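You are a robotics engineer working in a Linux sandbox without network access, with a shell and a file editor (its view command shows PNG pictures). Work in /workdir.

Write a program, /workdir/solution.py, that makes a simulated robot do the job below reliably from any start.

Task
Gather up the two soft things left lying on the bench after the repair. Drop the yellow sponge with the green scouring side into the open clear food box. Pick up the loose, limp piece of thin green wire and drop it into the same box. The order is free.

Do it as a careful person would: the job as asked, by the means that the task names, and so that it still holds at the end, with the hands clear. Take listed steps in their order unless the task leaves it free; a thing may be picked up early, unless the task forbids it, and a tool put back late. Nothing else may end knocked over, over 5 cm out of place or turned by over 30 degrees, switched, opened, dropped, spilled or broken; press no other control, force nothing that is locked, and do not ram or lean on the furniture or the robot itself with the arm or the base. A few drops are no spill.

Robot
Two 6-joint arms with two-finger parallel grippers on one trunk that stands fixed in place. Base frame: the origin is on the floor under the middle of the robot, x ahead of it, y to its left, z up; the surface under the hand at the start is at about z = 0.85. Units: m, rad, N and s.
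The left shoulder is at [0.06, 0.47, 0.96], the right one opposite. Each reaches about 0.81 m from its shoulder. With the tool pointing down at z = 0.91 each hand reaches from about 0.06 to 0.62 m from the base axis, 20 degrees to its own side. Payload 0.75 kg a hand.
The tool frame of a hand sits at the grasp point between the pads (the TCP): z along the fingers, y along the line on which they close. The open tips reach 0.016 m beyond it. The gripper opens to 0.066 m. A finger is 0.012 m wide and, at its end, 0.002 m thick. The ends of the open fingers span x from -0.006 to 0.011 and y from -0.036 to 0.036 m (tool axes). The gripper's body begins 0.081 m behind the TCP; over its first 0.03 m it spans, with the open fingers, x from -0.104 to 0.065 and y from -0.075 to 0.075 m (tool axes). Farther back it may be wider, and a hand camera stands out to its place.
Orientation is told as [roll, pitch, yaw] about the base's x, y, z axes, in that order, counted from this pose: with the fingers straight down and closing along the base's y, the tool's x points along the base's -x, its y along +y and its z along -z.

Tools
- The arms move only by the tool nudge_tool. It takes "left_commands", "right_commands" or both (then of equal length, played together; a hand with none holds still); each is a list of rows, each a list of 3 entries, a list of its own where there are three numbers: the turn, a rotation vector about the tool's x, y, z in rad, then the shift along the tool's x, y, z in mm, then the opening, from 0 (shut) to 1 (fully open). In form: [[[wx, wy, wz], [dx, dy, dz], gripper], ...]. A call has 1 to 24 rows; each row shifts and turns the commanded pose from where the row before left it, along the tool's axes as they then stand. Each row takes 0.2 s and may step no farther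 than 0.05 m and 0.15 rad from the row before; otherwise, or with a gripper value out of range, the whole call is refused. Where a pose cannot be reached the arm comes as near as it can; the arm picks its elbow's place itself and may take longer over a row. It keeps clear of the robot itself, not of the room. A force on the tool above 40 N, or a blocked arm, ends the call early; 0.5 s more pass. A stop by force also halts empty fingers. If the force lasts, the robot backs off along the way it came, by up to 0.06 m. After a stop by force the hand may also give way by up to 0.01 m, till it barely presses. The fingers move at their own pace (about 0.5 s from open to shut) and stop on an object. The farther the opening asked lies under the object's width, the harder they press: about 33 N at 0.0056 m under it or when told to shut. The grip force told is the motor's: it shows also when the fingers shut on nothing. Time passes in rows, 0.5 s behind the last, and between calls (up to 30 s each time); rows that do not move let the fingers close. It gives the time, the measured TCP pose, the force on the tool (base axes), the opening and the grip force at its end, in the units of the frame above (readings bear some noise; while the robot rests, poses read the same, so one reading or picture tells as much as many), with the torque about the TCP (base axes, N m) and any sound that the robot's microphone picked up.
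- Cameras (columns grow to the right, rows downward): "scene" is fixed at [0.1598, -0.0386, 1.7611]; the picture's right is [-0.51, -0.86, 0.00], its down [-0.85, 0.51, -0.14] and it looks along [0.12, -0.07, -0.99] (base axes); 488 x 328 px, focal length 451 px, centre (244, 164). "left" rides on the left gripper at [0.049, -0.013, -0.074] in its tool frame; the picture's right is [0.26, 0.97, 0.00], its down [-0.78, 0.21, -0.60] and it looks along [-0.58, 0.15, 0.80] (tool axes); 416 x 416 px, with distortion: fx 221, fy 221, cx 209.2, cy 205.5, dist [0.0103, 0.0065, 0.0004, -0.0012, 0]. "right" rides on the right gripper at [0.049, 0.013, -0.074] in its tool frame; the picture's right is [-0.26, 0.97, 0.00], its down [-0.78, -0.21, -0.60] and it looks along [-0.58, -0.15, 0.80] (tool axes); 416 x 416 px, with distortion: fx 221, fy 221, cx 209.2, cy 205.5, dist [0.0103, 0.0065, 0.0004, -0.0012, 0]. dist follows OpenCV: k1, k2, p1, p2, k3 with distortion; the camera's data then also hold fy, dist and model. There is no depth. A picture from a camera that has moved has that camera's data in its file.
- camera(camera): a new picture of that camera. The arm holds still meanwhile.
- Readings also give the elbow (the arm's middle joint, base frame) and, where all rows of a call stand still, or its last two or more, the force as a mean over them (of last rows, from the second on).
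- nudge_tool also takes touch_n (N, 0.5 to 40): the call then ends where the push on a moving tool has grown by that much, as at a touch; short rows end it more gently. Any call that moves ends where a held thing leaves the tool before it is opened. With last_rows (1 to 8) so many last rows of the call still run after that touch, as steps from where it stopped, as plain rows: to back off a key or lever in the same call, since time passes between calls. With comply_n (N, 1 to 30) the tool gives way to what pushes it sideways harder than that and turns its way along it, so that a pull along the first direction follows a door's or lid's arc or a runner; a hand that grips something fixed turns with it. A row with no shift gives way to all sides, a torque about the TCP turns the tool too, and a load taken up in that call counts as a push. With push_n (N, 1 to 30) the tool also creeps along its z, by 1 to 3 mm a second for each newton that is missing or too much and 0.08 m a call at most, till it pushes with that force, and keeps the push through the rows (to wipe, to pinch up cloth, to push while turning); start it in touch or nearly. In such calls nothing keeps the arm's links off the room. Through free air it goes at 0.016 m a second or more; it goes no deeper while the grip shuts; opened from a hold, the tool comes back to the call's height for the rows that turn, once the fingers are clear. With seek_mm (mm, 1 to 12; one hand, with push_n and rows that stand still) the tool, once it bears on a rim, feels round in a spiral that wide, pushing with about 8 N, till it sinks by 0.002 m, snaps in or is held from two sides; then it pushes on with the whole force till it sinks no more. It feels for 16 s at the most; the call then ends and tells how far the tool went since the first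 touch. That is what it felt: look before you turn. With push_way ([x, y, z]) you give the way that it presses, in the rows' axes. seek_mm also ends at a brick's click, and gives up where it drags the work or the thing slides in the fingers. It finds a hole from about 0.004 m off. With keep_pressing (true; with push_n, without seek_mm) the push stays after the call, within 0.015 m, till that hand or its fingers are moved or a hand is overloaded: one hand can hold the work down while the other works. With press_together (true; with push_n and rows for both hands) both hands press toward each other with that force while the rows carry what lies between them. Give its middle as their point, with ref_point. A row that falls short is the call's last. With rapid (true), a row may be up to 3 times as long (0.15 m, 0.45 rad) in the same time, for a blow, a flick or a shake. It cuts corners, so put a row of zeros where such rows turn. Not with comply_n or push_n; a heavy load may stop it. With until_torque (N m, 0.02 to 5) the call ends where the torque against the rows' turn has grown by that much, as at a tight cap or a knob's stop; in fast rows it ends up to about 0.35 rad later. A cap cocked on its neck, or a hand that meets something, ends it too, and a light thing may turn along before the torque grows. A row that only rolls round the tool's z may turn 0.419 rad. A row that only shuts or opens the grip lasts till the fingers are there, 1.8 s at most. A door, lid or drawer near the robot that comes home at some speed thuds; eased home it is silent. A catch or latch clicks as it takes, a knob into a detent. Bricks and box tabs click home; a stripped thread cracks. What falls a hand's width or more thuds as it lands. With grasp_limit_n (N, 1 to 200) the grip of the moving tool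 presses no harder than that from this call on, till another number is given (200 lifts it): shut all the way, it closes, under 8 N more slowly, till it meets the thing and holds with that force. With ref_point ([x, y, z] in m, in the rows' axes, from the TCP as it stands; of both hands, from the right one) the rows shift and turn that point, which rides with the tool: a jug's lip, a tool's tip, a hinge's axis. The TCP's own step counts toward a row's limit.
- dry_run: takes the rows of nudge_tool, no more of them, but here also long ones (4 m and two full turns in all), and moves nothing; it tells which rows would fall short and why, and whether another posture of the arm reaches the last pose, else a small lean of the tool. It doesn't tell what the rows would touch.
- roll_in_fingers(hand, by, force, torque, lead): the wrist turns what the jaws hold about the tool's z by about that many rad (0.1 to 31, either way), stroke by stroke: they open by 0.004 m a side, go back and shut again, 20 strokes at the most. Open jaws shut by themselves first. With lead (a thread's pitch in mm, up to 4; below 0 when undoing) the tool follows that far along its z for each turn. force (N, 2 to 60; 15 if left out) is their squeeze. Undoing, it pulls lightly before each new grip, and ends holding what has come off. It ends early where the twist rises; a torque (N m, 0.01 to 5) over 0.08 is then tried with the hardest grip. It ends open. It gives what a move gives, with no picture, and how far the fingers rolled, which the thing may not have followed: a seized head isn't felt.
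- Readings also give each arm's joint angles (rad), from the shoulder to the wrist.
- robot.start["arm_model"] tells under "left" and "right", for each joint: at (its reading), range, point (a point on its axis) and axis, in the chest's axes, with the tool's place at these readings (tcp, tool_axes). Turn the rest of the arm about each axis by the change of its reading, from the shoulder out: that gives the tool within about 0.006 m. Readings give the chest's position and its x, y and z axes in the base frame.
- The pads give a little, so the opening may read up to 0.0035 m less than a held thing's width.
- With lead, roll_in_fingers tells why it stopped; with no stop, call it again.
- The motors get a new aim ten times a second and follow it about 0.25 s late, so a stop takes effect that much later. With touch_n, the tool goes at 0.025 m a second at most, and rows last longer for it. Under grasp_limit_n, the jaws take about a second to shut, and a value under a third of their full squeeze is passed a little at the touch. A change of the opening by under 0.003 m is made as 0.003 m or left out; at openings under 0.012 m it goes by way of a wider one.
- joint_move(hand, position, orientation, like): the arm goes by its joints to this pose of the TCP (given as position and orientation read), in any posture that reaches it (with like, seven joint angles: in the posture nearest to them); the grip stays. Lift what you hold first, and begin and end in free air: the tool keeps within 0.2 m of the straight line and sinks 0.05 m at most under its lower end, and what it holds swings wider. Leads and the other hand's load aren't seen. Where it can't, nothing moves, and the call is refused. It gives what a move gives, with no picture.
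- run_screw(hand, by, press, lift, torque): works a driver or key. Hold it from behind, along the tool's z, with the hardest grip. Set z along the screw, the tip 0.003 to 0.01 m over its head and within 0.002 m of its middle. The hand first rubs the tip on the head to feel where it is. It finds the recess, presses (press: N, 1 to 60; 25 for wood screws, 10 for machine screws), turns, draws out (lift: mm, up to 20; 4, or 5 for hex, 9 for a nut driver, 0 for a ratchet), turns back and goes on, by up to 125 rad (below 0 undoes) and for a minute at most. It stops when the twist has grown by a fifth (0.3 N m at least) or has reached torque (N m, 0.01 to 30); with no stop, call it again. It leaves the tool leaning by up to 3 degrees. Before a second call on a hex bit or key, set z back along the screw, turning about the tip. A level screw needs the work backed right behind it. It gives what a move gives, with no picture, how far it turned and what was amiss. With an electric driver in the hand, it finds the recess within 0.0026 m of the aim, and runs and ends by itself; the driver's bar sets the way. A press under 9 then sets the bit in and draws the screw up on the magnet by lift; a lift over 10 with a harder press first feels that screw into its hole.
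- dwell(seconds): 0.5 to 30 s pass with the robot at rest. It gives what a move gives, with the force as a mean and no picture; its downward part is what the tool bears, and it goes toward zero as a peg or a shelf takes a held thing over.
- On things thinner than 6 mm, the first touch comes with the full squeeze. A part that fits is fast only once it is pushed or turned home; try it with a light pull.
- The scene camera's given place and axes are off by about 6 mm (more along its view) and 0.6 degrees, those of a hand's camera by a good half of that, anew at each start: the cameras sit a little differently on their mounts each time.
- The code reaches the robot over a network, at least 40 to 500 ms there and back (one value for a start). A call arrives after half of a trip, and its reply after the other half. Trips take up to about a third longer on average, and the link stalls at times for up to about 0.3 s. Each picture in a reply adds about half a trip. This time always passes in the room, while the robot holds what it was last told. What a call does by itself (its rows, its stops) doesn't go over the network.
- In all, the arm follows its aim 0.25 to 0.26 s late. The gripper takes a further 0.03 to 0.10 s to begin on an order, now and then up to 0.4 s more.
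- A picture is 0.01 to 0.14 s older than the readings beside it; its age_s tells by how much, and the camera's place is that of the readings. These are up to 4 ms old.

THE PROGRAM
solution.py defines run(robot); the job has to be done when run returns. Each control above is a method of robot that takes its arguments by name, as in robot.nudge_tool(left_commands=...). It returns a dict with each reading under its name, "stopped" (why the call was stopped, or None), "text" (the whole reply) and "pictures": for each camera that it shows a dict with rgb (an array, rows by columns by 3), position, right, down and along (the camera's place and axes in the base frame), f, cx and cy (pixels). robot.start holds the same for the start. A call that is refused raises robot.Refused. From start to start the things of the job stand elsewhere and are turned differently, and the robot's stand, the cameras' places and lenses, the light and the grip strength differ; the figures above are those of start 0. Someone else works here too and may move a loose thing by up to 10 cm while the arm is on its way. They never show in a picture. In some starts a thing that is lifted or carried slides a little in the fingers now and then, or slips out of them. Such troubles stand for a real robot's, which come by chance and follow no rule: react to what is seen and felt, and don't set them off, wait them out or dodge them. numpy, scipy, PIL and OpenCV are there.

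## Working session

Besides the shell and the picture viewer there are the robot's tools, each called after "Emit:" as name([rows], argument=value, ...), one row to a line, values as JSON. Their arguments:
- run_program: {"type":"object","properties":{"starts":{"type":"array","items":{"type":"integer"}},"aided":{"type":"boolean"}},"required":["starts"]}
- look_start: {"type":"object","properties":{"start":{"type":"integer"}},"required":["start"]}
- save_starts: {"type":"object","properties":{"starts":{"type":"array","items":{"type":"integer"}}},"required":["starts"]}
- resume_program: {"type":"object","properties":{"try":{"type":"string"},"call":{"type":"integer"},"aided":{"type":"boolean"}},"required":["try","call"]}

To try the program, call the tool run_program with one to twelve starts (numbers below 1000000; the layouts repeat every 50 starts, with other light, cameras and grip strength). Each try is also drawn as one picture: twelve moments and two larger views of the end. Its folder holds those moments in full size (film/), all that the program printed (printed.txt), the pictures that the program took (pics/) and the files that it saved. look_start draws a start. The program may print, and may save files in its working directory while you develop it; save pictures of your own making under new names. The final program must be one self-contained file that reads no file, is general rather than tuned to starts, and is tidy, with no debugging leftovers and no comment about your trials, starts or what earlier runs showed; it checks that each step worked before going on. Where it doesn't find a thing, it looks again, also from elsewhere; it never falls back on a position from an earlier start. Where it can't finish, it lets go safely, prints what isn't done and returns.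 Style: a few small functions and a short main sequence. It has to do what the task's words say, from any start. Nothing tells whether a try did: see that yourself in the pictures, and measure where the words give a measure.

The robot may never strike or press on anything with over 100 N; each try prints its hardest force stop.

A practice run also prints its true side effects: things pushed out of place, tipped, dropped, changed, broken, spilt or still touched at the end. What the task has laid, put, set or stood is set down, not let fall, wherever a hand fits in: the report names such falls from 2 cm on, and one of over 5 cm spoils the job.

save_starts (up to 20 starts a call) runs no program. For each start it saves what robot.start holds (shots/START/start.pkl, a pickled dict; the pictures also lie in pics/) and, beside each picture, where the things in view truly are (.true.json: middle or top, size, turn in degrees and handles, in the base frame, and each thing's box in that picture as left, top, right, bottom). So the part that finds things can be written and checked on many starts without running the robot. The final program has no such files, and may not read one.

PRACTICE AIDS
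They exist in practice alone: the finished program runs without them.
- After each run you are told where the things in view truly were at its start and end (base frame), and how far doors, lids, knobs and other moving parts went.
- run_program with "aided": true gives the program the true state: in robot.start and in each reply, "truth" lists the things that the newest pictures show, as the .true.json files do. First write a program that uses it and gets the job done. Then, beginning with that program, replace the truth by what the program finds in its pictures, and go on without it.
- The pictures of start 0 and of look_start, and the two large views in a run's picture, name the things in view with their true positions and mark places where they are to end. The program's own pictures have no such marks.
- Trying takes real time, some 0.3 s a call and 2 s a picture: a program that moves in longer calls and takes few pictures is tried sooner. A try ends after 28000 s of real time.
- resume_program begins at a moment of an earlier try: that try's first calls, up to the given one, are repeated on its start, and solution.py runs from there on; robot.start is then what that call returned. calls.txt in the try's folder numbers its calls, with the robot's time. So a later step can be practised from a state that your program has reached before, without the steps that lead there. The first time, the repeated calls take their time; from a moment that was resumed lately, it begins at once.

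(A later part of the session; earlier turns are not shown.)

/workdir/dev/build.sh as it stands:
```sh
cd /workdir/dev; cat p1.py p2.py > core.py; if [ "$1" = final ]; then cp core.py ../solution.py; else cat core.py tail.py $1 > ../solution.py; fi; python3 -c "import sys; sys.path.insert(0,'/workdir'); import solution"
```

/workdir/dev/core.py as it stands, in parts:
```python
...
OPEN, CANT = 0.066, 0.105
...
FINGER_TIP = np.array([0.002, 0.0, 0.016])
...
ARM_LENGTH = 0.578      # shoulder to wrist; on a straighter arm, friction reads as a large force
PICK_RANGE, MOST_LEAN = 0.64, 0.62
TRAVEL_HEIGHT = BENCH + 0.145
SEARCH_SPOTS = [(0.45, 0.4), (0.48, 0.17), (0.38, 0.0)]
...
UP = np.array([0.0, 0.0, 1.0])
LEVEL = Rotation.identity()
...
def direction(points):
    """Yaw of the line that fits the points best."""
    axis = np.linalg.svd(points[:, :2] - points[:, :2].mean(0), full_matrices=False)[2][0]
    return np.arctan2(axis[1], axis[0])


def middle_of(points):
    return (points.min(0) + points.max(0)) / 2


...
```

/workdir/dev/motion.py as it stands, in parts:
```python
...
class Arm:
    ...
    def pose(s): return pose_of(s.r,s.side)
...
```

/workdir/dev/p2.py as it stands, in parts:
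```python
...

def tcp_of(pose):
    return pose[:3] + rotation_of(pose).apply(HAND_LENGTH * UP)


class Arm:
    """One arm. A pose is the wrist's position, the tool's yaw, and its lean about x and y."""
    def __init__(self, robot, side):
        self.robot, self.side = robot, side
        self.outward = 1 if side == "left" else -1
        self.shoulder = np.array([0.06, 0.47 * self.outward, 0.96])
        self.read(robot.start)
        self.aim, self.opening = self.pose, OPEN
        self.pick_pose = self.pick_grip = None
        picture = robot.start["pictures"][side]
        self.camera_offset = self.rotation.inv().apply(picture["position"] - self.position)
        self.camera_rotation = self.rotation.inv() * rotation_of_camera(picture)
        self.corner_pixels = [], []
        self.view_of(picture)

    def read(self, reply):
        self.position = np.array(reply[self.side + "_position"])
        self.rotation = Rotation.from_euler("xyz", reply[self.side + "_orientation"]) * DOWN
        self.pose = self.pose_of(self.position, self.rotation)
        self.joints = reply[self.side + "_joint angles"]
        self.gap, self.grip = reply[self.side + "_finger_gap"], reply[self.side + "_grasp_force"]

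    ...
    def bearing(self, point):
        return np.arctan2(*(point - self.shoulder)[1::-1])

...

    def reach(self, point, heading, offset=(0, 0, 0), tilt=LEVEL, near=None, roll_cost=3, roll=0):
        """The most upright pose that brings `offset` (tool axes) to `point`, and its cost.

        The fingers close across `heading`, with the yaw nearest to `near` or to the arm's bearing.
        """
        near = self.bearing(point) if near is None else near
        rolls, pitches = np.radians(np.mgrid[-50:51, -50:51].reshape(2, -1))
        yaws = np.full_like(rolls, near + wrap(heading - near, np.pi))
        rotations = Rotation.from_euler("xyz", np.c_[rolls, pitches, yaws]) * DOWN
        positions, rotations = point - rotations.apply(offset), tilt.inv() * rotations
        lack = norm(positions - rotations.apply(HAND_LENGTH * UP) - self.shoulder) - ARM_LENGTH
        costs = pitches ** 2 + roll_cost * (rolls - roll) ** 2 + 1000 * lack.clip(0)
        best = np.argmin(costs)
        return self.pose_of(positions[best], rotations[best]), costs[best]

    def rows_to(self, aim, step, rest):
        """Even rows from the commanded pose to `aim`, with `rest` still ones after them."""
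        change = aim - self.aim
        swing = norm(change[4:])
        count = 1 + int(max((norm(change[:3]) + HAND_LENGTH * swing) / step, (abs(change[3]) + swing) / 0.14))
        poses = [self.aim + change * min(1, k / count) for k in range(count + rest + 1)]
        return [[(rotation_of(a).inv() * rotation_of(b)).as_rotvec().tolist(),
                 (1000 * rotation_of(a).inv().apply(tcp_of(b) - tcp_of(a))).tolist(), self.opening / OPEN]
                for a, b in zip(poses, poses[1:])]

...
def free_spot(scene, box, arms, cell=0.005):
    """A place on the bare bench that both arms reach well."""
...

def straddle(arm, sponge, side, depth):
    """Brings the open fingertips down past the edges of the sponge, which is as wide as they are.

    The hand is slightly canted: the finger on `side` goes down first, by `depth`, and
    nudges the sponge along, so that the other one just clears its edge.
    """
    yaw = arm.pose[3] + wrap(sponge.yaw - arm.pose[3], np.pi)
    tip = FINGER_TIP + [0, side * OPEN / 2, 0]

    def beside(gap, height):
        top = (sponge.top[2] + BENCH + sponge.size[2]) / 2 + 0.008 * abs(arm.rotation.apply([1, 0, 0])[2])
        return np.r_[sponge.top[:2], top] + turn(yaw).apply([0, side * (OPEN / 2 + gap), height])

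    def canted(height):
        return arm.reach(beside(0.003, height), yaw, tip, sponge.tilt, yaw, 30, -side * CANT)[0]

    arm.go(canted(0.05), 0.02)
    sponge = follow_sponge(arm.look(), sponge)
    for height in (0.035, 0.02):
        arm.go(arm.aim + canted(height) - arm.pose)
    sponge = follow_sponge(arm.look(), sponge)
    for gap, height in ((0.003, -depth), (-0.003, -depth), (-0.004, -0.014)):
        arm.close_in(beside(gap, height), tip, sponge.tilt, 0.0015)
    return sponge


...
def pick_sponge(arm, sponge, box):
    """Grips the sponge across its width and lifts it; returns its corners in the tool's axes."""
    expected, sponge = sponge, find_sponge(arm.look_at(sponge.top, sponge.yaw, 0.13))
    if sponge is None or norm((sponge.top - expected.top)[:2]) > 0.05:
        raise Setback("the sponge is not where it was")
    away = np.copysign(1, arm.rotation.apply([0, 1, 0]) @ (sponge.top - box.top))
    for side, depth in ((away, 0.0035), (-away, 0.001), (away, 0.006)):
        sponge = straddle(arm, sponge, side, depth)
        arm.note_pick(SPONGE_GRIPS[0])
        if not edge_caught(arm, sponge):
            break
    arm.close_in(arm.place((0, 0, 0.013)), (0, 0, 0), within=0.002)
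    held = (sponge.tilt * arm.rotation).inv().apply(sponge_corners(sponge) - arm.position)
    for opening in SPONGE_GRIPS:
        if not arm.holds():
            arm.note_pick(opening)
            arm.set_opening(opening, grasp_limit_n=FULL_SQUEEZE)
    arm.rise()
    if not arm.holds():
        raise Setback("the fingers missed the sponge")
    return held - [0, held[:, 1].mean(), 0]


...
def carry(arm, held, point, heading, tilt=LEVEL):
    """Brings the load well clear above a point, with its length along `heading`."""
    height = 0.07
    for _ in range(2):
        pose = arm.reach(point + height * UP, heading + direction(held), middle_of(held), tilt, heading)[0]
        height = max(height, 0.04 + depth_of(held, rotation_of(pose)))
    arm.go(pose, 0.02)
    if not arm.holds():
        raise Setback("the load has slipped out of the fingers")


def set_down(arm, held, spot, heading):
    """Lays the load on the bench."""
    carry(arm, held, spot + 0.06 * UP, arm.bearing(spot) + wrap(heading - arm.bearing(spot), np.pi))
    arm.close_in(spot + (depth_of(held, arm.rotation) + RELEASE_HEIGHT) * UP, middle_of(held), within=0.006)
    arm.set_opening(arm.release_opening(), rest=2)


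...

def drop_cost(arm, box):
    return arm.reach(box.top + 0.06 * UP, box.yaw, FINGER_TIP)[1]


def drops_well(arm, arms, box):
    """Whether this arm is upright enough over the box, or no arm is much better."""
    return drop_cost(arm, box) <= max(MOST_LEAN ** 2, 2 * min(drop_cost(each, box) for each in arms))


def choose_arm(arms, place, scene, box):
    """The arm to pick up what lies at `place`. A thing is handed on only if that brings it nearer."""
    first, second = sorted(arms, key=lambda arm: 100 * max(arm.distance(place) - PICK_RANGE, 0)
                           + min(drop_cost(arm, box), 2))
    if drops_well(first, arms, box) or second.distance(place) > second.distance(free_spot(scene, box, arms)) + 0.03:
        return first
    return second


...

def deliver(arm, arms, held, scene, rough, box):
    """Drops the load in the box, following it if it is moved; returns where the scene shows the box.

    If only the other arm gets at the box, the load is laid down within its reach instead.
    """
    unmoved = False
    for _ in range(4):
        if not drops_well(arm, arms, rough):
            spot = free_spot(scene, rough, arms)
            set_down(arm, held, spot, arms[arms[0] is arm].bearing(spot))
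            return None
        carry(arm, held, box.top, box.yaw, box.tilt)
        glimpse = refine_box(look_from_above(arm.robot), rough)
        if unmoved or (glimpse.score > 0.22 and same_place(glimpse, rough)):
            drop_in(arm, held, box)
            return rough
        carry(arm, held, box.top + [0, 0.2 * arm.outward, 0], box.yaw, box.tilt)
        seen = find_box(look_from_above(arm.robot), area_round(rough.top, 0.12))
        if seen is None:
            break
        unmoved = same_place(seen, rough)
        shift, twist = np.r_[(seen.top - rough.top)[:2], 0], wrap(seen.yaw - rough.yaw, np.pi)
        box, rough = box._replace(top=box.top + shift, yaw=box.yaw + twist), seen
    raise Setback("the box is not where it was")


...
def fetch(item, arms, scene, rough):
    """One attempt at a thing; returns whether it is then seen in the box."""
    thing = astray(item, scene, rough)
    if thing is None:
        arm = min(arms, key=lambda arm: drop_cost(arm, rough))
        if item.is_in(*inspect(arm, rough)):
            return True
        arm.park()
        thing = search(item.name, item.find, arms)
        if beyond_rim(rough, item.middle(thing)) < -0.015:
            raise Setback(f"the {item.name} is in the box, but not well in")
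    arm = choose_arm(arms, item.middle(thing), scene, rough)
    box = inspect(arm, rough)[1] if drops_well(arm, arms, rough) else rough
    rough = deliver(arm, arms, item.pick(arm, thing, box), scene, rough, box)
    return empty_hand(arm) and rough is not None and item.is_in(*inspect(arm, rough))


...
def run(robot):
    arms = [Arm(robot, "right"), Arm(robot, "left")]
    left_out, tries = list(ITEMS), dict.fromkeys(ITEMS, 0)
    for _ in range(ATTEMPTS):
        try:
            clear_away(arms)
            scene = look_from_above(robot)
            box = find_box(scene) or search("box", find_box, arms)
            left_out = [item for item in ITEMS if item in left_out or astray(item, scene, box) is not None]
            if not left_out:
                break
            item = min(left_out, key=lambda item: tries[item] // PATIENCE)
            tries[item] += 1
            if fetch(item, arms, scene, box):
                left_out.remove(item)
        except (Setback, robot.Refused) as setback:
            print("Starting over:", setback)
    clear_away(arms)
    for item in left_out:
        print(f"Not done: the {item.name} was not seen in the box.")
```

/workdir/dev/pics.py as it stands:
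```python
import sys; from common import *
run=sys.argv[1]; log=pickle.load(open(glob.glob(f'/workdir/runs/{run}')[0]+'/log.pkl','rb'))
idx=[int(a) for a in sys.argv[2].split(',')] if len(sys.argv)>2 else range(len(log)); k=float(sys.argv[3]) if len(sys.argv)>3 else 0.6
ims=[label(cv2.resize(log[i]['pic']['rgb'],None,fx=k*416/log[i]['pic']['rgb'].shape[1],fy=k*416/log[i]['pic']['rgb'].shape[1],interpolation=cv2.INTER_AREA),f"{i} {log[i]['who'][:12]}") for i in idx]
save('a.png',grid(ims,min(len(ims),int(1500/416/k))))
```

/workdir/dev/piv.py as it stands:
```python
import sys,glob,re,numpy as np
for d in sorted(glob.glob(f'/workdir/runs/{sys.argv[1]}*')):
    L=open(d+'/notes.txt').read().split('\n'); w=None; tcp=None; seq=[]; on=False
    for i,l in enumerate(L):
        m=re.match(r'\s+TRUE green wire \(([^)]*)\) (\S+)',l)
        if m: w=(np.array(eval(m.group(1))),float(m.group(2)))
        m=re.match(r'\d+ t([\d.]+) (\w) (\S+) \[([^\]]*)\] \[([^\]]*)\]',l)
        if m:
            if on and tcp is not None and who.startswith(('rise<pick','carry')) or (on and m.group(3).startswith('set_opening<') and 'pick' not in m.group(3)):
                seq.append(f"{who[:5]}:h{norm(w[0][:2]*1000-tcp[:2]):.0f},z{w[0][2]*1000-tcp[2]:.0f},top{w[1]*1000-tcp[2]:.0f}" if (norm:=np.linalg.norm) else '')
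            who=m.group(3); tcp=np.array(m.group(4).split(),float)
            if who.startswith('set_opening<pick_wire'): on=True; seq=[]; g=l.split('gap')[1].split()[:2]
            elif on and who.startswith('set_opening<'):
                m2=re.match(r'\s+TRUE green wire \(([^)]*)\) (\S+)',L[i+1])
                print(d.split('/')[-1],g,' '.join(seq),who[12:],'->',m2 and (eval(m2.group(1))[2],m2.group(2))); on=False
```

```bash
cd /workdir/dev; sed -n '/set_opening<pick_wire/,/PIC.*look_from_above$/p' ../runs/040_start109/notes.txt | cut -c1-150 | head -130
```

```text
16 t22.8 r set_opening<pick_wire [ 566.1 -109.9  869.3] [  1 -17  38] Fz 8.8 gap 0.0005 16.0  
      TRUE green wire (0.566, -0.121, 0.851) 0.851
17 t25.1 r rise<pick_wire [ 565.3 -107.   960.4] [  0 -22  37] Fz -10.2 gap 0.0 13.1  
      TRUE green wire (0.567, -0.115, 0.932) 0.942
18 PIC 4 right colour_at_tips<pick_wire
      TRUE green wire (0.565, -0.113, 0.932) 0.942
     colour_at_tips [ True  True]
     free_spot [390. -50. 850.]
19 t28.6 r carry<set_down [375.5 -56.6 976.3] [  2   2 107] Fz -6.6 gap 0.0 11.9  
      TRUE green wire (0.377, -0.074, 0.951) 0.963
20 t30.2 r close_in<set_down [373.2 -58.6 924.8] [  2   2 107] Fz 2.1 gap 0.0 14.1  
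      TRUE green wire (0.376, -0.076, 0.9) 0.912
21 t31.2 r close_in<set_down [375.2 -56.3 917.1] [  1   1 107] Fz 3.1 gap 0.0 11.5  
      TRUE green wire (0.379, -0.073, 0.891) 0.903
22 t32.2 r close_in<set_down [374.5 -58.7 908.8] [  1   1 107] Fz 3.6 gap 0.0 12.0  
      TRUE green wire (0.376, -0.076, 0.883) 0.895
23 t33.2 r close_in<set_down [374.7 -58.1 905.1] [  1   1 107] Fz 2.8 gap 0.0 12.2  
      TRUE green wire (0.377, -0.075, 0.879) 0.891
24 t34.0 r close_in<set_down [374.9 -57.8 905. ] [  1   1 107] Fz 5.0 gap 0.0 12.5  
25 t35.5 r set_opening<set_down [374.2 -57.6 903.5] [  1   1 107] Fz 4.1 gap 0.0281 0.1  
      TRUE green wire (0.361, -0.077, 0.878) 0.889
26 t37.1 r rise<empty_hand [374.9 -57.1 975.6] [  2   2 107] Fz -8.5 gap 0.0281 0.2  
      TRUE green wire (0.364, -0.077, 0.951) 0.962
27 PIC 5 right colour_at_tips<load_clings
     colour_at_tips [False  True]
28 t38.7 r load_clings<empty_hand [441.8 -56.9 988.8] [-17   7 106] Fz -3.1 gap 0.0281 0.0  
      TRUE green wire (0.436, -0.077, 0.959) 0.97
29 PIC 6 right colour_at_tips<load_clings
      TRUE green wire (0.438, -0.077, 0.959) 0.97
     colour_at_tips [False  True]
30 t40.2 r load_clings<empty_hand [376.8 -57.1 980.7] [  1   2 107] Fz -8.7 gap 0.0281 0.1  
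      TRUE green wire (0.366, -0.078, 0.956) 0.967
31 t43.5 r return_to_pick<empty_hand [ 562.3 -108.8  990.9] [  0 -24  38] Fz -6.1 gap 0.0281 0.0  
      TRUE green wire (0.554, -0.102, 0.96) 0.971
32 t45.9 r return_to_pick<empty_hand [ 562.9 -108.1  886. ] [  1 -16  38] Fz -3.1 gap 0.0281 0.1  
      TRUE green wire (0.551, -0.111, 0.862) 0.868
33 t48.4 r work_on_bench<empty_hand [ 567.7 -105.2  869. ] [  1 -16  38] Fz 6.1 gap 0.0278 0.0  
      TRUE green wire (0.555, -0.11, 0.851) 0.851
34 t50.6 r set_opening<work_on_bench [ 573.  -105.4  869.3] [  1 -17  38] Fz 10.2 gap 0.0 26.6  
      TRUE green wire (0.572, -0.119, 0.853) 0.856
35 t52.6 r set_opening<work_on_bench [568.1 -98.  869.2] [  1 -17  38] Fz 7.9 gap 0.0276 0.0  
      TRUE green wire (0.554, -0.099, 0.856) 0.862
36 t55.0 r rise<empty_hand [ 571.7 -102.6  958.1] [  0 -24  37] Fz -9.5 gap 0.0281 0.0  
      TRUE green wire (0.56, -0.103, 0.943) 0.955
37 PIC 7 right colour_at_tips<load_clings
     colour_at_tips [False  True]
38 t56.6 r load_clings<empty_hand [ 628.6 -101.4  996.5] [-15 -39  46] Fz -1.4 gap 0.0281 0.1  
      TRUE green wire (0.623, -0.103, 0.976) 1.006
39 PIC 8 right colour_at_tips<load_clings
      TRUE green wire (0.624, -0.103, 0.976) 1.007
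     colour_at_tips [ True  True]
40 t58.2 r load_clings<empty_hand [ 574.4 -101.4  967.8] [  0 -25  37] Fz 2.2 gap 0.0281 0.0  
      TRUE green wire (0.563, -0.102, 0.951) 0.965
41 t60.6 r return_to_pick<empty_hand [ 564.4 -113.1  885.7] [  1 -16  38] Fz 0.1 gap 0.0281 0.1  
      TRUE green wire (0.552, -0.117, 0.869) 0.878
42 t63.0 r work_on_bench<empty_hand [ 569.4 -110.   869.1] [  1 -16  38] Fz 6.8 gap 0.0278 0.0  
      TRUE green wire (0.556, -0.113, 0.855) 0.862
43 t65.0 r set_opening<work_on_bench [ 574.8 -112.9  869. ] [  0 -17  38] Fz 9.0 gap 0.0 26.0  
      TRUE green wire (0.571, -0.122, 0.855) 0.858
44 t67.0 r set_opening<work_on_bench [ 570.3 -105.6  869.4] [  1 -17  38] Fz 10.3 gap 0.0278 0.1  
      TRUE green wire (0.555, -0.099, 0.858) 0.883
45 t69.6 r rise<empty_hand [ 572.8 -108.6  959.2] [  0 -24  37] Fz -9.4 gap 0.0281 0.0  
      TRUE green wire (0.56, -0.1, 0.945) 0.964
46 PIC 9 right colour_at_tips<load_clings
      TRUE green wire (0.56, -0.1, 0.946) 0.965
     colour_at_tips [False  True]
47 t71.2 r load_clings<empty_hand [ 629.8 -106.5  995.9] [-15 -39  46] Fz -1.6 gap 0.0281 0.0  
      TRUE green wire (0.622, -0.098, 0.976) 0.996
48 PIC 10 right colour_at_tips<load_clings
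      TRUE green wire (0.623, -0.098, 0.977) 0.996
     colour_at_tips [ True  True]
49 t72.7 r load_clings<empty_hand [ 574.2 -107.5  964.8] [  0 -25  37] Fz -6.3 gap 0.0281 0.1  
      TRUE green wire (0.561, -0.101, 0.95) 0.967
50 t75.3 r return_to_pick<empty_hand [ 564.5 -112.5  882.9] [  1 -16  38] Fz -3.7 gap 0.0281 0.1  
      TRUE green wire (0.55, -0.107, 0.871) 0.893
51 t77.8 r work_on_bench<empty_hand [ 570.  -108.9  869.3] [  1 -16  38] Fz 9.0 gap 0.0278 0.1  
      TRUE green wire (0.555, -0.105, 0.858) 0.88
52 t80.6 r set_opening<work_on_bench [ 575.9 -110.6  869.2] [  0 -17  38] Fz 8.5 gap 0.0 25.9  
      TRUE green wire (0.572, -0.12, 0.857) 0.87
53 t82.6 r set_opening<work_on_bench [ 571.8 -103.4  869.5] [  1 -17  39] Fz 10.3 gap 0.0278 0.2  
      TRUE green wire (0.578, -0.122, 0.859) 0.887
54 t85.3 r rise<empty_hand [ 572.2 -107.9  971.9] [  0 -25  37] Fz -1.2 gap 0.0281 0.0  
      TRUE green wire (0.581, -0.12, 0.943) 0.969
55 PIC 11 right colour_at_tips<load_clings
      TRUE green wire (0.581, -0.121, 0.943) 0.968
     colour_at_tips [ True False]
56 t86.9 r load_clings<empty_hand [ 628.3 -106.9 1005.1] [-15 -39  46] Fz -5.4 gap 0.0281 0.1  
      TRUE green wire (0.644, -0.119, 0.978) 1.009
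57 PIC 12 right colour_at_tips<load_clings
      TRUE green wire (0.644, -0.119, 0.979) 1.009
     colour_at_tips [ True  True]
58 t88.5 r load_clings<empty_hand [ 574.1 -107.   974.8] [  0 -25  37] Fz -0.2 gap 0.0281 0.1  
      TRUE green wire (0.583, -0.119, 0.945) 0.972
59 t90.9 r return_to_pick<empty_hand [ 563.7 -113.8  894. ] [  1 -16  39] Fz 2.5 gap 0.0281 0.1  
      TRUE green wire (0.572, -0.129, 0.87) 0.877
60 t93.3 r work_on_bench<empty_hand [ 568.  -110.6  869.6] [  1 -16  38] Fz 3.1 gap 0.0281 0.1  
      TRUE green wire (0.575, -0.127, 0.859) 0.876
61 t96.3 r set_opening<work_on_bench [ 573.8 -107.5  869.2] [  1 -17  38] Fz 9.1 gap 0.0 26.1  
      TRUE green wire (0.574, -0.115, 0.858) 0.868
62 t98.3 r set_opening<work_on_bench [566.5 -98.6 869.3] [  1 -17  39] Fz 7.6 gap 0.0273 0.0  
      TRUE green wire (0.562, -0.098, 0.855) 0.861
63 t100.8 r rise<empty_hand [ 573.3 -106.7  959.1] [  0 -24  37] Fz -7.3 gap 0.0281 0.0  
64 PIC 13 right colour_at_tips<load_clings
     colour_at_tips [False False]
65 t104.6 r park<clear_away [ 247.2 -566.1 1094.6] [ 1  1 17] Fz -8.8 gap 0.066 0.0  
66 t105.4 r park<clear_away [ 242.8 -562.4 1096.7] [ 1  1 17] Fz 8.8 gap 0.066 0.0  
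67 PIC 14 scene look_from_above
78 t121.2 r set_opening<pick_wire [575.8 -90.5 869.8] [  0 -22  39] Fz 13.7 gap 0.0 23.2  
      TRUE green wire (0.561, -0.097, 0.855) 0.862
79 t123.4 r rise<pick_wire [578.6 -91.9 959.3] [  0 -27  37] Fz -10.5 gap 0.0 22.6  
      TRUE green wire (0.57, -0.102, 0.937) 0.946
80 PIC 18 right colour_at_tips<pick_wire
     colour_at_tips [ True  True]
     free_spot [390. -50. 850.]
81 t127.9 r carry<set_down [401.3 -41.6 977.6] [ -3   0 144] Fz -3.7 gap 0.0 23.1  
      TRUE green wire (0.417, -0.057, 0.963) 0.973
82 t129.8 r close_in<set_down [396.1 -40.  920.8] [ -3  -1 144] Fz 1.6 gap 0.0 22.8  
      TRUE green wire (0.412, -0.056, 0.906) 0.916
83 t130.8 r close_in<set_down [396.7 -39.1 911.1] [ -4  -1 144] Fz 2.9 gap 0.0 23.0  
      TRUE green wire (0.413, -0.055, 0.897) 0.906
84 t131.8 r close_in<set_down [397.4 -38.6 906.5] [ -4  -1 145] Fz 2.6 gap 0.0 22.7  
      TRUE green wire (0.413, -0.054, 0.892) 0.902
85 t132.6 r close_in<set_down [396.8 -39.2 901.8] [ -4  -1 144] Fz 1.0 gap 0.0 22.9  
      TRUE green wire (0.413, -0.055, 0.887) 0.897
86 t134.0 r set_opening<set_down [397.1 -40.4 902.3] [ -4  -1 145] Fz -4.1 gap 0.0281 0.1  
      TRUE green wire (0.414, -0.053, 0.853) 0.86
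87 t135.4 r rise<empty_hand [398.4 -39.  976.1] [ -4  -1 145] Fz -9.2 gap 0.0281 0.0  
88 PIC 19 right colour_at_tips<load_clings
     colour_at_tips [False False]
89 t139.6 r park<clear_away [ 243.5 -558.5 1098.7] [ 1  1 18] Fz -9.3 gap 0.066 0.0  
```

```bash
cd /workdir/dev; python3 pics.py 040_start116 16,18,20,21 0.85
```

```text
(no output)
```

View /workdir/view/a.png

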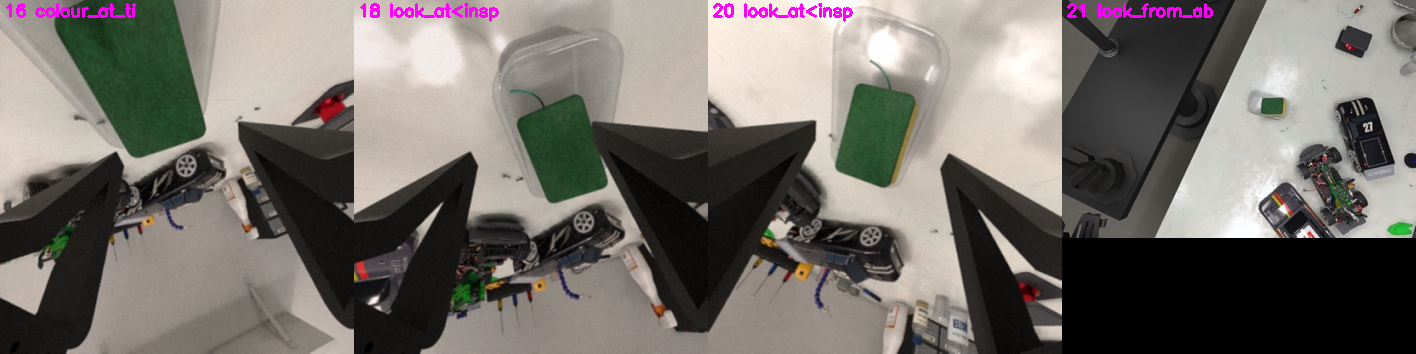

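```bash
cd /workdir/dev; cp p2.py p2_040.py; python3 - <<'E'
s=open('p2.py').read()
def rep(a,b,n=1):
    global s
    assert s.count(a)==n,(a,s.count(a))
    s=s.replace(a,b)
rep('''def tcp_of(pose):''','''def pitch_of(pose):
    """How far the tool leans about the line on which the fingers close."""
    return Rotation.from_euler("zxy", pose[3:]).as_euler("xyz")[1]


def tcp_of(pose):''')
rep('''    def reach(self, point, heading, offset=(0, 0, 0), tilt=LEVEL, near=None, roll_cost=3, roll=0):
        """The most upright pose that brings `offset` (tool axes) to `point`, and its cost.
''','''    def reach(self, point, heading, offset=(0, 0, 0), tilt=LEVEL, near=None, roll_cost=3, roll=0, pitch=0):
        """The pose nearest to this roll and pitch that brings `offset` (tool axes) to `point`, and its cost.
''')
rep("costs = pitches ** 2 + roll_cost","costs = (pitches - pitch) ** 2 + roll_cost")
rep("def straddle(arm, sponge, side, depth):","def straddle(arm, sponge, side, depth, pitch):")
rep("yaw, 30, -side * CANT)[0]","yaw, 30, -side * CANT, pitch)[0]")
rep('''    """Grips the sponge across its width and lifts it; returns its corners in the tool's axes."""
''','''    """Grips the sponge across its width and lifts it; returns its corners in the tool's axes.

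    If the hand will have to lean far over the box, it leans here too, so that the sponge lands flat.
    """
''')
rep('''    for side, depth in ((away, 0.0035), (-away, 0.001), (away, 0.006)):
        sponge = straddle(arm, sponge, side, depth)
''','''    pitch = np.clip(pitch_of(arm.over(box)[0]) + MOST_SLOPE, -MOST_SLOPE, 0) if arm.drops_well(box) else 0
    for side, depth in ((away, 0.0035), (-away, 0.001), (away, 0.006)):
        sponge = straddle(arm, sponge, side, depth, pitch)
''')
rep('''    """Brings the load well clear above a point, with its length along `heading`."""''','''    """Brings the load well clear above a point, with its length along `heading` and as level as it can be."""''')
rep('''        pose = arm.reach(point + height * UP, heading + direction(held), middle_of(held), tilt, heading)[0]
''','''        pose = arm.reach(point + height * UP, heading + direction(held), middle_of(held), tilt, heading,
                         pitch=pitch_of(arm.pick_pose))[0]
''')
rep('''def drop_cost(arm, box):
    return arm.reach(box.top + 0.06 * UP, box.yaw, FINGER_TIP)[1]


def drops_well(arm, arms, box):
    """Whether this arm is upright enough over the box, or no arm is much better."""
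    return drop_cost(arm, box) <= max(MOST_LEAN ** 2, 2 * min(drop_cost(each, box) for each in arms))


''','')
rep('''    def rows_to(self, aim, step, rest):''','''    def over(self, box):
        """The most upright pose for a drop into the box, and its cost."""
        return self.reach(box.top + 0.06 * UP, box.yaw, FINGER_TIP)

    def drops_well(self, box):
        """Whether this arm is upright enough over the box, or the other one is not much better."""
        return self.over(box)[1] <= max(MOST_LEAN ** 2, 2 * self.partner.over(box)[1])

    def rows_to(self, aim, step, rest):''')
rep("        self.pick_pose = self.pick_grip = None\n","        self.partner = self.pick_pose = self.pick_grip = None\n")
rep("+ min(drop_cost(arm, box), 2))","+ min(arm.over(box)[1], 2))")
rep("if drops_well(first, arms, box) or","if first.drops_well(box) or")
rep("def deliver(arm, arms, held, scene, rough, box):","def deliver(arm, held, scene, rough, box):")
rep('''        if not drops_well(arm, arms, rough):
            spot = free_spot(scene, rough, arms)
            set_down(arm, held, spot, arms[arms[0] is arm].bearing(spot))
''','''        if not arm.drops_well(rough):
            spot = free_spot(scene, rough, [arm, arm.partner])
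            set_down(arm, held, spot, arm.partner.bearing(spot))
''')
rep("key=lambda arm: drop_cost(arm, rough))","key=lambda arm: arm.over(rough)[1])")
rep("if drops_well(arm, arms, rough) else rough","if arm.drops_well(rough) else rough")
rep("deliver(arm, arms, item.pick","deliver(arm, item.pick")
rep('''    arms = [Arm(robot, "right"), Arm(robot, "left")]
''','''    arms = right, left = Arm(robot, "right"), Arm(robot, "left")
    right.partner, left.partner = left, right
''')
open('p2.py','w').write(s)
s=open('p1.py').read()
rep("PICK_RANGE, MOST_LEAN = 0.64, 0.62\n","PICK_RANGE = 0.64\nMOST_LEAN, MOST_SLOPE = 0.62, 0.3       # of the hand, and of the sponge, over the box\n")
open('p1.py','w').write(s)
E
sed -i "s/if re.match(r'\\\\s+free_spot',l): ev.append(f'\[{t}\] relay'+re.sub(r'\\\\s+',' ',l\[14:\]))/if 'set_opening<set_down' in l: ev.append(f'[{t}] relay')/" summ.py; grep -n relay summ.py; sh build.sh; python3 -m pyflakes core.py 2>/dev/null; awk 'length>118' core.py
```

```text
18:        if 'set_opening<set_down' in l: ev.append(f'[{t}] relay')
```

Emit:
run_program(starts=[116,166,175,159,154,156,180,176,184,169], aided=true)

```text
start 116: the program ran to its end; ended at 116 s after 95 calls; force stops 0; side effects: none; picture: runs/041_start116/film.png
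truly, at the start (base frame, m): sponge middle [0.562, -0.335, 0.866]; food box middle [0.518, 0.024, 0.88], turned -172.0 degrees; green wire middle [0.563, -0.218, 0.851]
truly, at the end (base frame, m): sponge middle [0.485, -0.029, 0.871]; food box middle [0.486, -0.028, 0.88], turned -171.0 degrees
truly, parts that move: front left wheel turns from 0 (shut) to 360 (open) degrees: -0 at the start, -0 to -0 on the way, -0 at the end; suspension arm turns from 0 (shut) to 7 (open) degrees: -0 at the start, -0 to -0 on the way, -0 at the end; suspension arm turns from 0 (shut) to 7 (open) degrees: -0 at the start, -0 to -0 on the way, -0 at the end; pickup wheel turns from 0 (shut) to 360 (open) degrees: -0 at the start, -0 to -0 on the way, -0 at the end; steering knuckle turns from 0 (shut) to 16 (open) degrees: 0 at the start, 0 to 0 on the way, 0 at the end; front right wheel turns from 0 (shut) to 360 (open) degrees: 0 at the start, 0 to 0 on the way, 0 at the end; servo lead turns from 0 (shut) to 50 (open) degrees: -0 at the start, -0 to -0 on the way, 0 at the end; pickup wheel turns from 0 (shut) to 360 (open) degrees: -0 at the start, -0 to -0 on the way, -0 at the end

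start 166: the program ran to its end; ended at 126 s after 74 calls; force stops 0; side effects: none; picture: runs/041_start166/film.png
truly, at the start (base frame, m): sponge middle [0.562, -0.335, 0.866]; food box middle [0.518, 0.024, 0.88], turned -172.0 degrees; green wire middle [0.563, -0.218, 0.851]; transmitter power switch middle [0.645, -0.638, 0.892], slid to 0.0 (shut 0.0, open 0.012); steering wheel middle [0.657, -0.7, 0.894], turned to 45.0 degrees (shut 0.0, open 90.0); throttle slider middle [0.637, -0.592, 0.892], slid to -0.0 (shut 0.0, open 0.04); marker cone middle [0.615, -0.875, 0.871], turned -67.0 degrees; marker cone middle [0.655, -0.805, 0.871], turned -90.0 degrees; radio transmitter middle [0.696, -0.65, 0.893], turned -90.0 degrees
truly, at the end (base frame, m): sponge middle [0.526, 0.025, 0.871]; food box middle [0.518, 0.024, 0.88], turned -172.0 degrees
truly, parts that move: transmitter power switch slides from 0 (shut) to 12 (open) mm: 0 at the start, 0 to 0 on the way, 0 at the end; steering wheel turns from 0 (shut) to 90 (open) degrees: 45 at the start, 45 to 45 on the way, 45 at the end; throttle slider slides from 0 (shut) to 40 (open) mm: -0 at the start, -0 to -0 on the way, -0 at the end; front left wheel turns from 0 (shut) to 360 (open) degrees: -0 at the start, -0 to -0 on the way, -0 at the end; suspension arm turns from 0 (shut) to 7 (open) degrees: -0 at the start, -0 to -0 on the way, -0 at the end; pickup wheel turns from 0 (shut) to 360 (open) degrees: -0 at the start, -0 to -0 on the way, -0 at the end; pickup wheel turns from 0 (shut) to 360 (open) degrees: -0 at the start, -0 to -0 on the way, -0 at the end; steering knuckle turns from 0 (shut) to 16 (open) degrees: 0 at the start, 0 to 0 on the way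, 0 at the end

start 175: the program ran to its end; ended at 136 s after 89 calls; force stops 0; side effects: none; picture: runs/041_start175/film.png
truly, at the start (base frame, m): sponge middle [0.392, -0.321, 0.866]; food box middle [0.514, 0.012, 0.88], turned -179.0 degrees; green wire middle [0.563, -0.168, 0.851]
truly, at the end (base frame, m): sponge middle [0.523, 0.011, 0.871]; food box middle [0.514, 0.012, 0.88], turned -179.0 degrees; green wire middle [0.528, 0.045, 0.865]; throttle slider middle [0.637, -0.542, 0.892], slid to -0.0 (shut 0.0, open 0.04)
truly, parts that move: front left wheel turns from 0 (shut) to 360 (open) degrees: -0 at the start, -0 to -0 on the way, -0 at the end; suspension arm turns from 0 (shut) to 7 (open) degrees: -0 at the start, -0 to -0 on the way, -0 at the end; pickup wheel turns from 0 (shut) to 360 (open) degrees: -0 at the start, -0 to -0 on the way, -0 at the end; suspension arm turns from 0 (shut) to 7 (open) degrees: -0 at the start, -0 to -0 on the way, -0 at the end; steering knuckle turns from 0 (shut) to 16 (open) degrees: 0 at the start, 0 to 0 on the way, 0 at the end; front right wheel turns from 0 (shut) to 360 (open) degrees: 0 at the start, 0 to 0 on the way, 0 at the end; servo lead turns from 0 (shut) to 50 (open) degrees: 0 at the start, 0 to 0 on the way, 0 at the end; servo lead turns from 0 (shut) to 50 (open) degrees: -0 at the start, -0 to -0 on the way, -0 at the end

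start 159: the program ran to its end; ended at 178 s after 133 calls; force stops 0; side effects: none; picture: runs/041_start159/film.png
truly, at the start (base frame, m): sponge middle [0.421, -0.337, 0.866]; food box middle [0.381, 0.115, 0.88], turned -81.0 degrees; throttle slider middle [0.637, -0.492, 0.892], slid to -0.0 (shut 0.0, open 0.04); transmitter power switch middle [0.645, -0.538, 0.892], slid to 0.0 (shut 0.0, open 0.012)
truly, at the end (base frame, m): sponge middle [0.381, 0.112, 0.872]; food box middle [0.381, 0.115, 0.88], turned -81.0 degrees; green wire middle [0.367, 0.123, 0.855]
truly, parts that move: throttle slider slides from 0 (shut) to 40 (open) mm: -0 at the start, -0 to -0 on the way, -0 at the end; transmitter power switch slides from 0 (shut) to 12 (open) mm: 0 at the start, 0 to 0 on the way, 0 at the end; front left wheel turns from 0 (shut) to 360 (open) degrees: -0 at the start, -0 to -0 on the way, -0 at the end; suspension arm turns from 0 (shut) to 7 (open) degrees: -0 at the start, -0 to -0 on the way, -0 at the end; suspension arm turns from 0 (shut) to 7 (open) degrees: -0 at the start, -0 to -0 on the way, -0 at the end; rear left wheel turns from 0 (shut) to 360 (open) degrees: -0 at the start, -0 to -0 on the way, -0 at the end; motor fan turns from 0 (shut) to 360 (open) degrees: -0 at the start, -0 to -0 on the way, -0 at the end; steering knuckle turns from 0 (shut) to 16 (open) degrees: 0 at the start, 0 to 0 on the way, 0 at the end

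start 154: the program ran to its end; ended at 209 s after 146 calls; force stops 0; side effects: none; picture: runs/041_start154/film.png
truly, at the start (base frame, m): sponge middle [0.326, -0.251, 0.866]; food box middle [0.46, 0.059, 0.88], turned 150.0 degrees; green wire middle [0.513, -0.068, 0.851]
truly, at the end (base frame, m): sponge middle [0.455, 0.06, 0.872]; food box middle [0.46, 0.059, 0.88], turned 150.0 degrees; green wire middle [0.425, 0.069, 0.863]; transmitter power switch middle [0.595, -0.488, 0.892], slid to 0.0 (shut 0.0, open 0.012); throttle slider middle [0.587, -0.442, 0.892], slid to -0.0 (shut 0.0, open 0.04); steering wheel middle [0.607, -0.55, 0.894], turned to 45.0 degrees (shut 0.0, open 90.0); marker cone middle [0.605, -0.655, 0.871], turned -90.0 degrees
truly, parts that move: transmitter power switch slides from 0 (shut) to 12 (open) mm: 0 at the start, 0 to 0 on the way, 0 at the end; steering wheel turns from 0 (shut) to 90 (open) degrees: 45 at the start, 45 to 45 on the way, 45 at the end; front left wheel turns from 0 (shut) to 360 (open) degrees: -0 at the start, -0 to -0 on the way, -0 at the end; servo lead turns from 0 (shut) to 50 (open) degrees: -0 at the start, -0 to -0 on the way, -0 at the end; servo lead turns from 0 (shut) to 50 (open) degrees: 0 at the start, 0 to 0 on the way, 0 at the end; suspension arm turns from 0 (shut) to 7 (open) degrees: -0 at the start, -0 to -0 on the way, -0 at the end; motor fan turns from 0 (shut) to 360 (open) degrees: -0 at the start, -0 to -0 on the way, -0 at the end; rear left wheel turns from 0 (shut) to 360 (open) degrees: -0 at the start, -0 to -0 on the way, -0 at the end

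start 156: the program ran to its end; ended at 110 s after 67 calls; force stops 0; side effects: none; picture: runs/041_start156/film.png
truly, at the start (base frame, m): sponge middle [0.486, -0.276, 0.866]; food box middle [0.427, 0.036, 0.88], turned -153.0 degrees; green wire middle [0.563, -0.168, 0.851]
truly, at the end (base frame, m): sponge middle [0.433, 0.039, 0.871]; food box middle [0.427, 0.036, 0.88], turned -153.0 degrees; throttle slider middle [0.637, -0.542, 0.892], slid to -0.0 (shut 0.0, open 0.04)
truly, parts that move: front left wheel turns from 0 (shut) to 360 (open) degrees: -0 at the start, -0 to -0 on the way, -0 at the end; suspension arm turns from 0 (shut) to 7 (open) degrees: -0 at the start, -0 to -0 on the way, -0 at the end; servo lead turns from 0 (shut) to 50 (open) degrees: -0 at the start, -0 to -0 on the way, -0 at the end; suspension arm turns from 0 (shut) to 7 (open) degrees: -0 at the start, -0 to -0 on the way, -0 at the end; steering knuckle turns from 0 (shut) to 16 (open) degrees: 0 at the start, 0 to 0 on the way, 0 at the end; front right wheel turns from 0 (shut) to 360 (open) degrees: 0 at the start, 0 to 0 on the way, 0 at the end; rear left wheel turns from 0 (shut) to 360 (open) degrees: -0 at the start, -0 to -0 on the way, -0 at the end; battery strap turns from 180 (shut) to 0 (open) degrees: -0 at the start, -0 to -0 on the way, -0 at the end

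start 180: the program ran to its end; ended at 152 s after 96 calls; force stops 0; side effects: none; picture: runs/041_start180/film.png
truly, at the start (base frame, m): sponge middle [0.48, -0.333, 0.866]; food box middle [0.485, -0.004, 0.88], turned 11.0 degrees; green wire middle [0.563, -0.118, 0.851]
truly, at the end (base frame, m): sponge middle [0.424, 0.041, 0.872]; food box middle [0.416, 0.04, 0.88], turned 12.0 degrees
truly, parts that move: front left wheel turns from 0 (shut) to 360 (open) degrees: -0 at the start, -0 to -0 on the way, -0 at the end; suspension arm turns from 0 (shut) to 7 (open) degrees: -0 at the start, -0 to -0 on the way, -0 at the end; servo lead turns from 0 (shut) to 50 (open) degrees: -0 at the start, -0 to -0 on the way, -0 at the end; servo lead turns from 0 (shut) to 50 (open) degrees: 0 at the start, 0 to 0 on the way, 0 at the end; servo lead turns from 0 (shut) to 50 (open) degrees: -0 at the start, -0 to -0 on the way, -0 at the end; suspension arm turns from 0 (shut) to 7 (open) degrees: -0 at the start, -0 to -0 on the way, -0 at the end; steering knuckle turns from 0 (shut) to 16 (open) degrees: 0 at the start, 0 to 0 on the way, 0 at the end; front right wheel turns from 0 (shut) to 360 (open) degrees: 0 at the start, 0 to 0 on the way, 0 at the end

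start 176: the program ran to its end; ended at 736 s after 451 calls; force stops 1, the hardest at 40 N; side effects: food box was pushed out of place; picture: runs/041_start176/film.png
truly, at the start (base frame, m): sponge middle [0.374, -0.294, 0.866]; food box middle [0.416, 0.024, 0.88], turned 53.0 degrees; green wire middle [0.563, -0.118, 0.851]
truly, at the end (base frame, m): sponge middle [0.345, -0.292, 0.872]; food box middle [0.346, -0.294, 0.88], turned 82.0 degrees
truly, parts that move: front left wheel turns from 0 (shut) to 360 (open) degrees: -0 at the start, -0 to -0 on the way, -0 at the end; suspension arm turns from 0 (shut) to 7 (open) degrees: -0 at the start, -0 to -0 on the way, -0 at the end; servo lead turns from 0 (shut) to 50 (open) degrees: -0 at the start, -0 to -0 on the way, -0 at the end; suspension arm turns from 0 (shut) to 7 (open) degrees: -0 at the start, -0 to -0 on the way, -0 at the end; steering knuckle turns from 0 (shut) to 16 (open) degrees: 0 at the start, 0 to 0 on the way, 0 at the end; front right wheel turns from 0 (shut) to 360 (open) degrees: 0 at the start, 0 to 0 on the way, 0 at the end; battery strap turns from 180 (shut) to 0 (open) degrees: -0 at the start, -0 to -0 on the way, -0 at the end; battery lead turns from 0 (shut) to 30 (open) degrees: -0 at the start, -0 to -0 on the way, -0 at the end

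start 184: the program ran to its end; ended at 110 s after 70 calls; force stops 0; side effects: none; picture: runs/041_start184/film.png
truly, at the start (base frame, m): sponge middle [0.381, -0.312, 0.866]; food box middle [0.517, -0.023, 0.88], turned -122.0 degrees; green wire middle [0.563, -0.168, 0.851]
truly, at the end (base frame, m): sponge middle [0.529, -0.022, 0.871]; food box middle [0.524, -0.029, 0.88], turned -128.0 degrees; throttle slider middle [0.637, -0.542, 0.892], slid to -0.0 (shut 0.0, open 0.04)
truly, parts that move: front left wheel turns from 0 (shut) to 360 (open) degrees: -0 at the start, -0 to -0 on the way, -0 at the end; suspension arm turns from 0 (shut) to 7 (open) degrees: -0 at the start, -0 to -0 on the way, -0 at the end; servo lead turns from 0 (shut) to 50 (open) degrees: -0 at the start, -0 to -0 on the way, 0 at the end; suspension arm turns from 0 (shut) to 7 (open) degrees: -0 at the start, -0 to -0 on the way, -0 at the end; steering knuckle turns from 0 (shut) to 16 (open) degrees: 0 at the start, 0 to 0 on the way, 0 at the end; front right wheel turns from 0 (shut) to 360 (open) degrees: 0 at the start, 0 to 0 on the way, 0 at the end; pickup wheel turns from 0 (shut) to 360 (open) degrees: -0 at the start, -0 to -0 on the way, -0 at the end; motor fan turns from 0 (shut) to 360 (open) degrees: -0 at the start, -0 to -0 on the way, -0 at the end

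start 169: the program ran to its end; ended at 203 s after 143 calls; force stops 0; side effects: none; picture: runs/041_start169/film.png
truly, at the start (base frame, m): sponge middle [0.43, -0.369, 0.866]; food box middle [0.432, 0.081, 0.88], turned -24.0 degrees; green wire middle [0.513, -0.168, 0.851]
truly, at the end (base frame, m): sponge middle [0.436, 0.079, 0.872]; food box middle [0.432, 0.081, 0.88], turned -24.0 degrees; green wire middle [0.419, 0.065, 0.855]; throttle slider middle [0.587, -0.542, 0.892], slid to -0.0 (shut 0.0, open 0.04); transmitter power switch middle [0.595, -0.588, 0.892], slid to 0.0 (shut 0.0, open 0.012); steering wheel middle [0.607, -0.65, 0.894], turned to 45.0 degrees (shut 0.0, open 90.0)
truly, parts that move: front left wheel turns from 0 (shut) to 360 (open) degrees: -0 at the start, -0 to -0 on the way, -0 at the end; pickup wheel turns from 0 (shut) to 360 (open) degrees: -0 at the start, -0 to -0 on the way, -0 at the end; suspension arm turns from 0 (shut) to 7 (open) degrees: -0 at the start, -0 to -0 on the way, -0 at the end; suspension arm turns from 0 (shut) to 7 (open) degrees: -0 at the start, -0 to -0 on the way, -0 at the end; steering knuckle turns from 0 (shut) to 16 (open) degrees: 0 at the start, 0 to 0 on the way, 0 at the end; front right wheel turns from 0 (shut) to 360 (open) degrees: 0 at the start, 0 to 0 on the way, 0 at the end; servo lead turns from 0 (shut) to 50 (open) degrees: 0 at the start, 0 to 0 on the way, 0 at the end; servo lead turns from 0 (shut) to 50 (open) degrees: -0 at the start, -0 to -0 on the way, -0 at the end
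```

```bash
cd /workdir/dev; python3 summ.py 041 | cut -c1-700; python3 piv.py 041; for s in 116 180 184 176; do echo == $s; grep -n "TRUE food" ../runs/041_start$s/notes.txt | head -12; done
```

```text
041_start116 t=115.5 g[-11, -19, 5] s[1, 1, 21] | g g g Win e e g Sin
041_start154 t=208.2 g[35, 9, 13] s[5, 2, 22] | [37.3] relay [68.0] the fingers missed the wire back g Win e [160.3] relay e g Sin
041_start156 t=109.1 g[-1, -22, 5] s[-7, 0, 21] | g Win e g Sin
041_start159 t=177.9 g[-10, -13, 5] s[3, 0, 22] | [34.5] relay g Win e [112.2] relay g Sin s s s
041_start166 t=125.0 g[-11, -20, 5] s[-8, 0, 21] | g Win g Sin
041_start169 t=202.6 g[-5, -20, 5] s[4, 0, 22] | s s [55.5] relay s s g Win e [151.8] relay e g Sin
041_start175 t=135.9 g[-15, -33, 15] s[-9, 1, 21] | s s g Win e g Sin
041_start176 t=736.0 g[-17, -9, 5] s[2, 1, 22] | g Win e g back back [91.2] stopped in row 10 (right hand): the force on the tool passed its limit s s s s s s [128.3] the box is not to be seen s s s s s s [157.1] the box is not to be seen s s s s s s [185.7] the box is not to be seen s s s s s s [214.4] the box is not to be seen s s s s s s [243.0] the box is not to be seen s s s s s s [271.9] the box is not to be seen s s s s s s [301.9] the box is not to be seen s s s s s s [331.2] the box is not to be seen s s s s s s [360.2] the box is not to be seen s s s s s s [389.9] the box is not to be seen s s s s s s [419.8] the box is not to be seen s s s s s s [449.6] the box is not to be seen s
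041_start180 t=150.9 g[-7, 11, 5] s[8, -1, 22] | [34.6] the fingers missed the wire back g Win e g Sin
041_start184 t=109.0 g[35, 18, 8] s[-9, 0, 21] | g Win e g Sin
041_start116 ['0.0006', '24.8'] rise<:h9,z-25,top-11 carry:h9,z-25,top17 carry:h8,z-26,top-10 carry:h3,z-26,top6 close:h5,z-27,top6 drop_in -> (0.855, '0.855')
041_start154 ['0.0005', '18.0'] rise<:h6,z-26,top-13 carry:h11,z-30,top-18 close:h13,z-25,top-18 set_down -> (0.851, '0.851')
041_start154 ['0.0', '12.8'] rise<:h6,z-111,top-111 retur:h3,z-35,top-35 empty_hand -> None
041_start154 ['0.0004', '18.8'] rise<:h5,z-27,top11 carry:h11,z-28,top14 close:h12,z-28,top12 drop_in -> (0.873, '0.911')
041_start156 ['0.001', '16.0'] rise<:h5,z-23,top-14 carry:h5,z-24,top-10 close:h5,z-24,top-11 drop_in -> (0.856, '0.857')
041_start159 ['0.0', '14.4'] rise<:h10,z-20,top-18 carry:h10,z-22,top-17 close:h10,z-23,top-17 set_down -> (0.852, '0.854')
041_start159 ['0.0', '14.8'] rise<:h11,z-23,top-17 carry:h10,z-25,top-18 close:h8,z-24,top-17 drop_in -> (0.856, '0.859')
041_start166 ['0.0011', '20.8'] rise<:h5,z-25,top-10 carry:h11,z-21,top23 close:h10,z-21,top23 drop_in -> (0.856, '0.861')
041_start169 ['0.0012', '10.5'] rise<:h8,z-23,top-12 carry:h13,z-24,top-17 close:h15,z-21,top-17 set_down -> (0.851, '0.851')
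041_start169 ['0.0004', '12.8'] rise<:h3,z-26,top-16 carry:h5,z-26,top-13 close:h4,z-26,top-15 drop_in -> (0.855, '0.855')
041_start175 ['0.0008', '18.1'] rise<:h4,z-23,top-15 carry:h27,z-22,top3 close:h34,z-8,top6 drop_in -> (0.865, '0.882')
041_start176 ['0.0', '16.7'] rise<:h10,z-15,top-13 carry:h8,z-18,top-16 close:h8,z-17,top-14 drop_in -> (0.856, '0.857')
041_start180 ['0.0', '12.5'] rise<:h5,z-111,top-111 retur:h9,z-38,top-38 empty_hand -> None
041_start180 ['0.0', '11.5'] rise<:h5,z-27,top-19 carry:h12,z-26,top-14 close:h14,z-27,top-15 drop_in -> (0.855, '0.855')
041_start184 ['0.0009', '19.6'] rise<:h6,z-18,top-14 carry:h10,z-17,top-2 close:h10,z-16,top1 drop_in -> None
== 116
2:      TRUE food box (0.518, 0.024, 0.88) -172.0 0
15:      TRUE food box (0.486, -0.028, 0.88) -171.0 0
== 180
2:      TRUE food box (0.485, -0.004, 0.88) 11.0 0
37:      TRUE food box (0.416, 0.04, 0.88) 12.0 0
== 184
2:      TRUE food box (0.517, -0.023, 0.88) -122.0 0
52:      TRUE food box (0.524, -0.028, 0.88) -128.0 0
112:      TRUE food box (0.524, -0.029, 0.88) -128.0 0
== 176
2:      TRUE food box (0.416, 0.024, 0.88) 53.0 0
112:      TRUE food box (0.418, 0.023, 0.882) 53.0 3
116:      TRUE food box (0.415, 0.022, 0.931) 52.0 4
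123:      TRUE food box (0.49, 0.022, 0.959) 54.0 16
131:      TRUE food box (0.419, 0.024, 0.937) 52.0 4
135:      TRUE food box (0.368, -0.295, 0.943) 80.0 19
139:      TRUE food box (0.356, -0.295, 0.892) 83.0 22
144:      TRUE food box (0.346, -0.294, 0.88) 82.0 0
```

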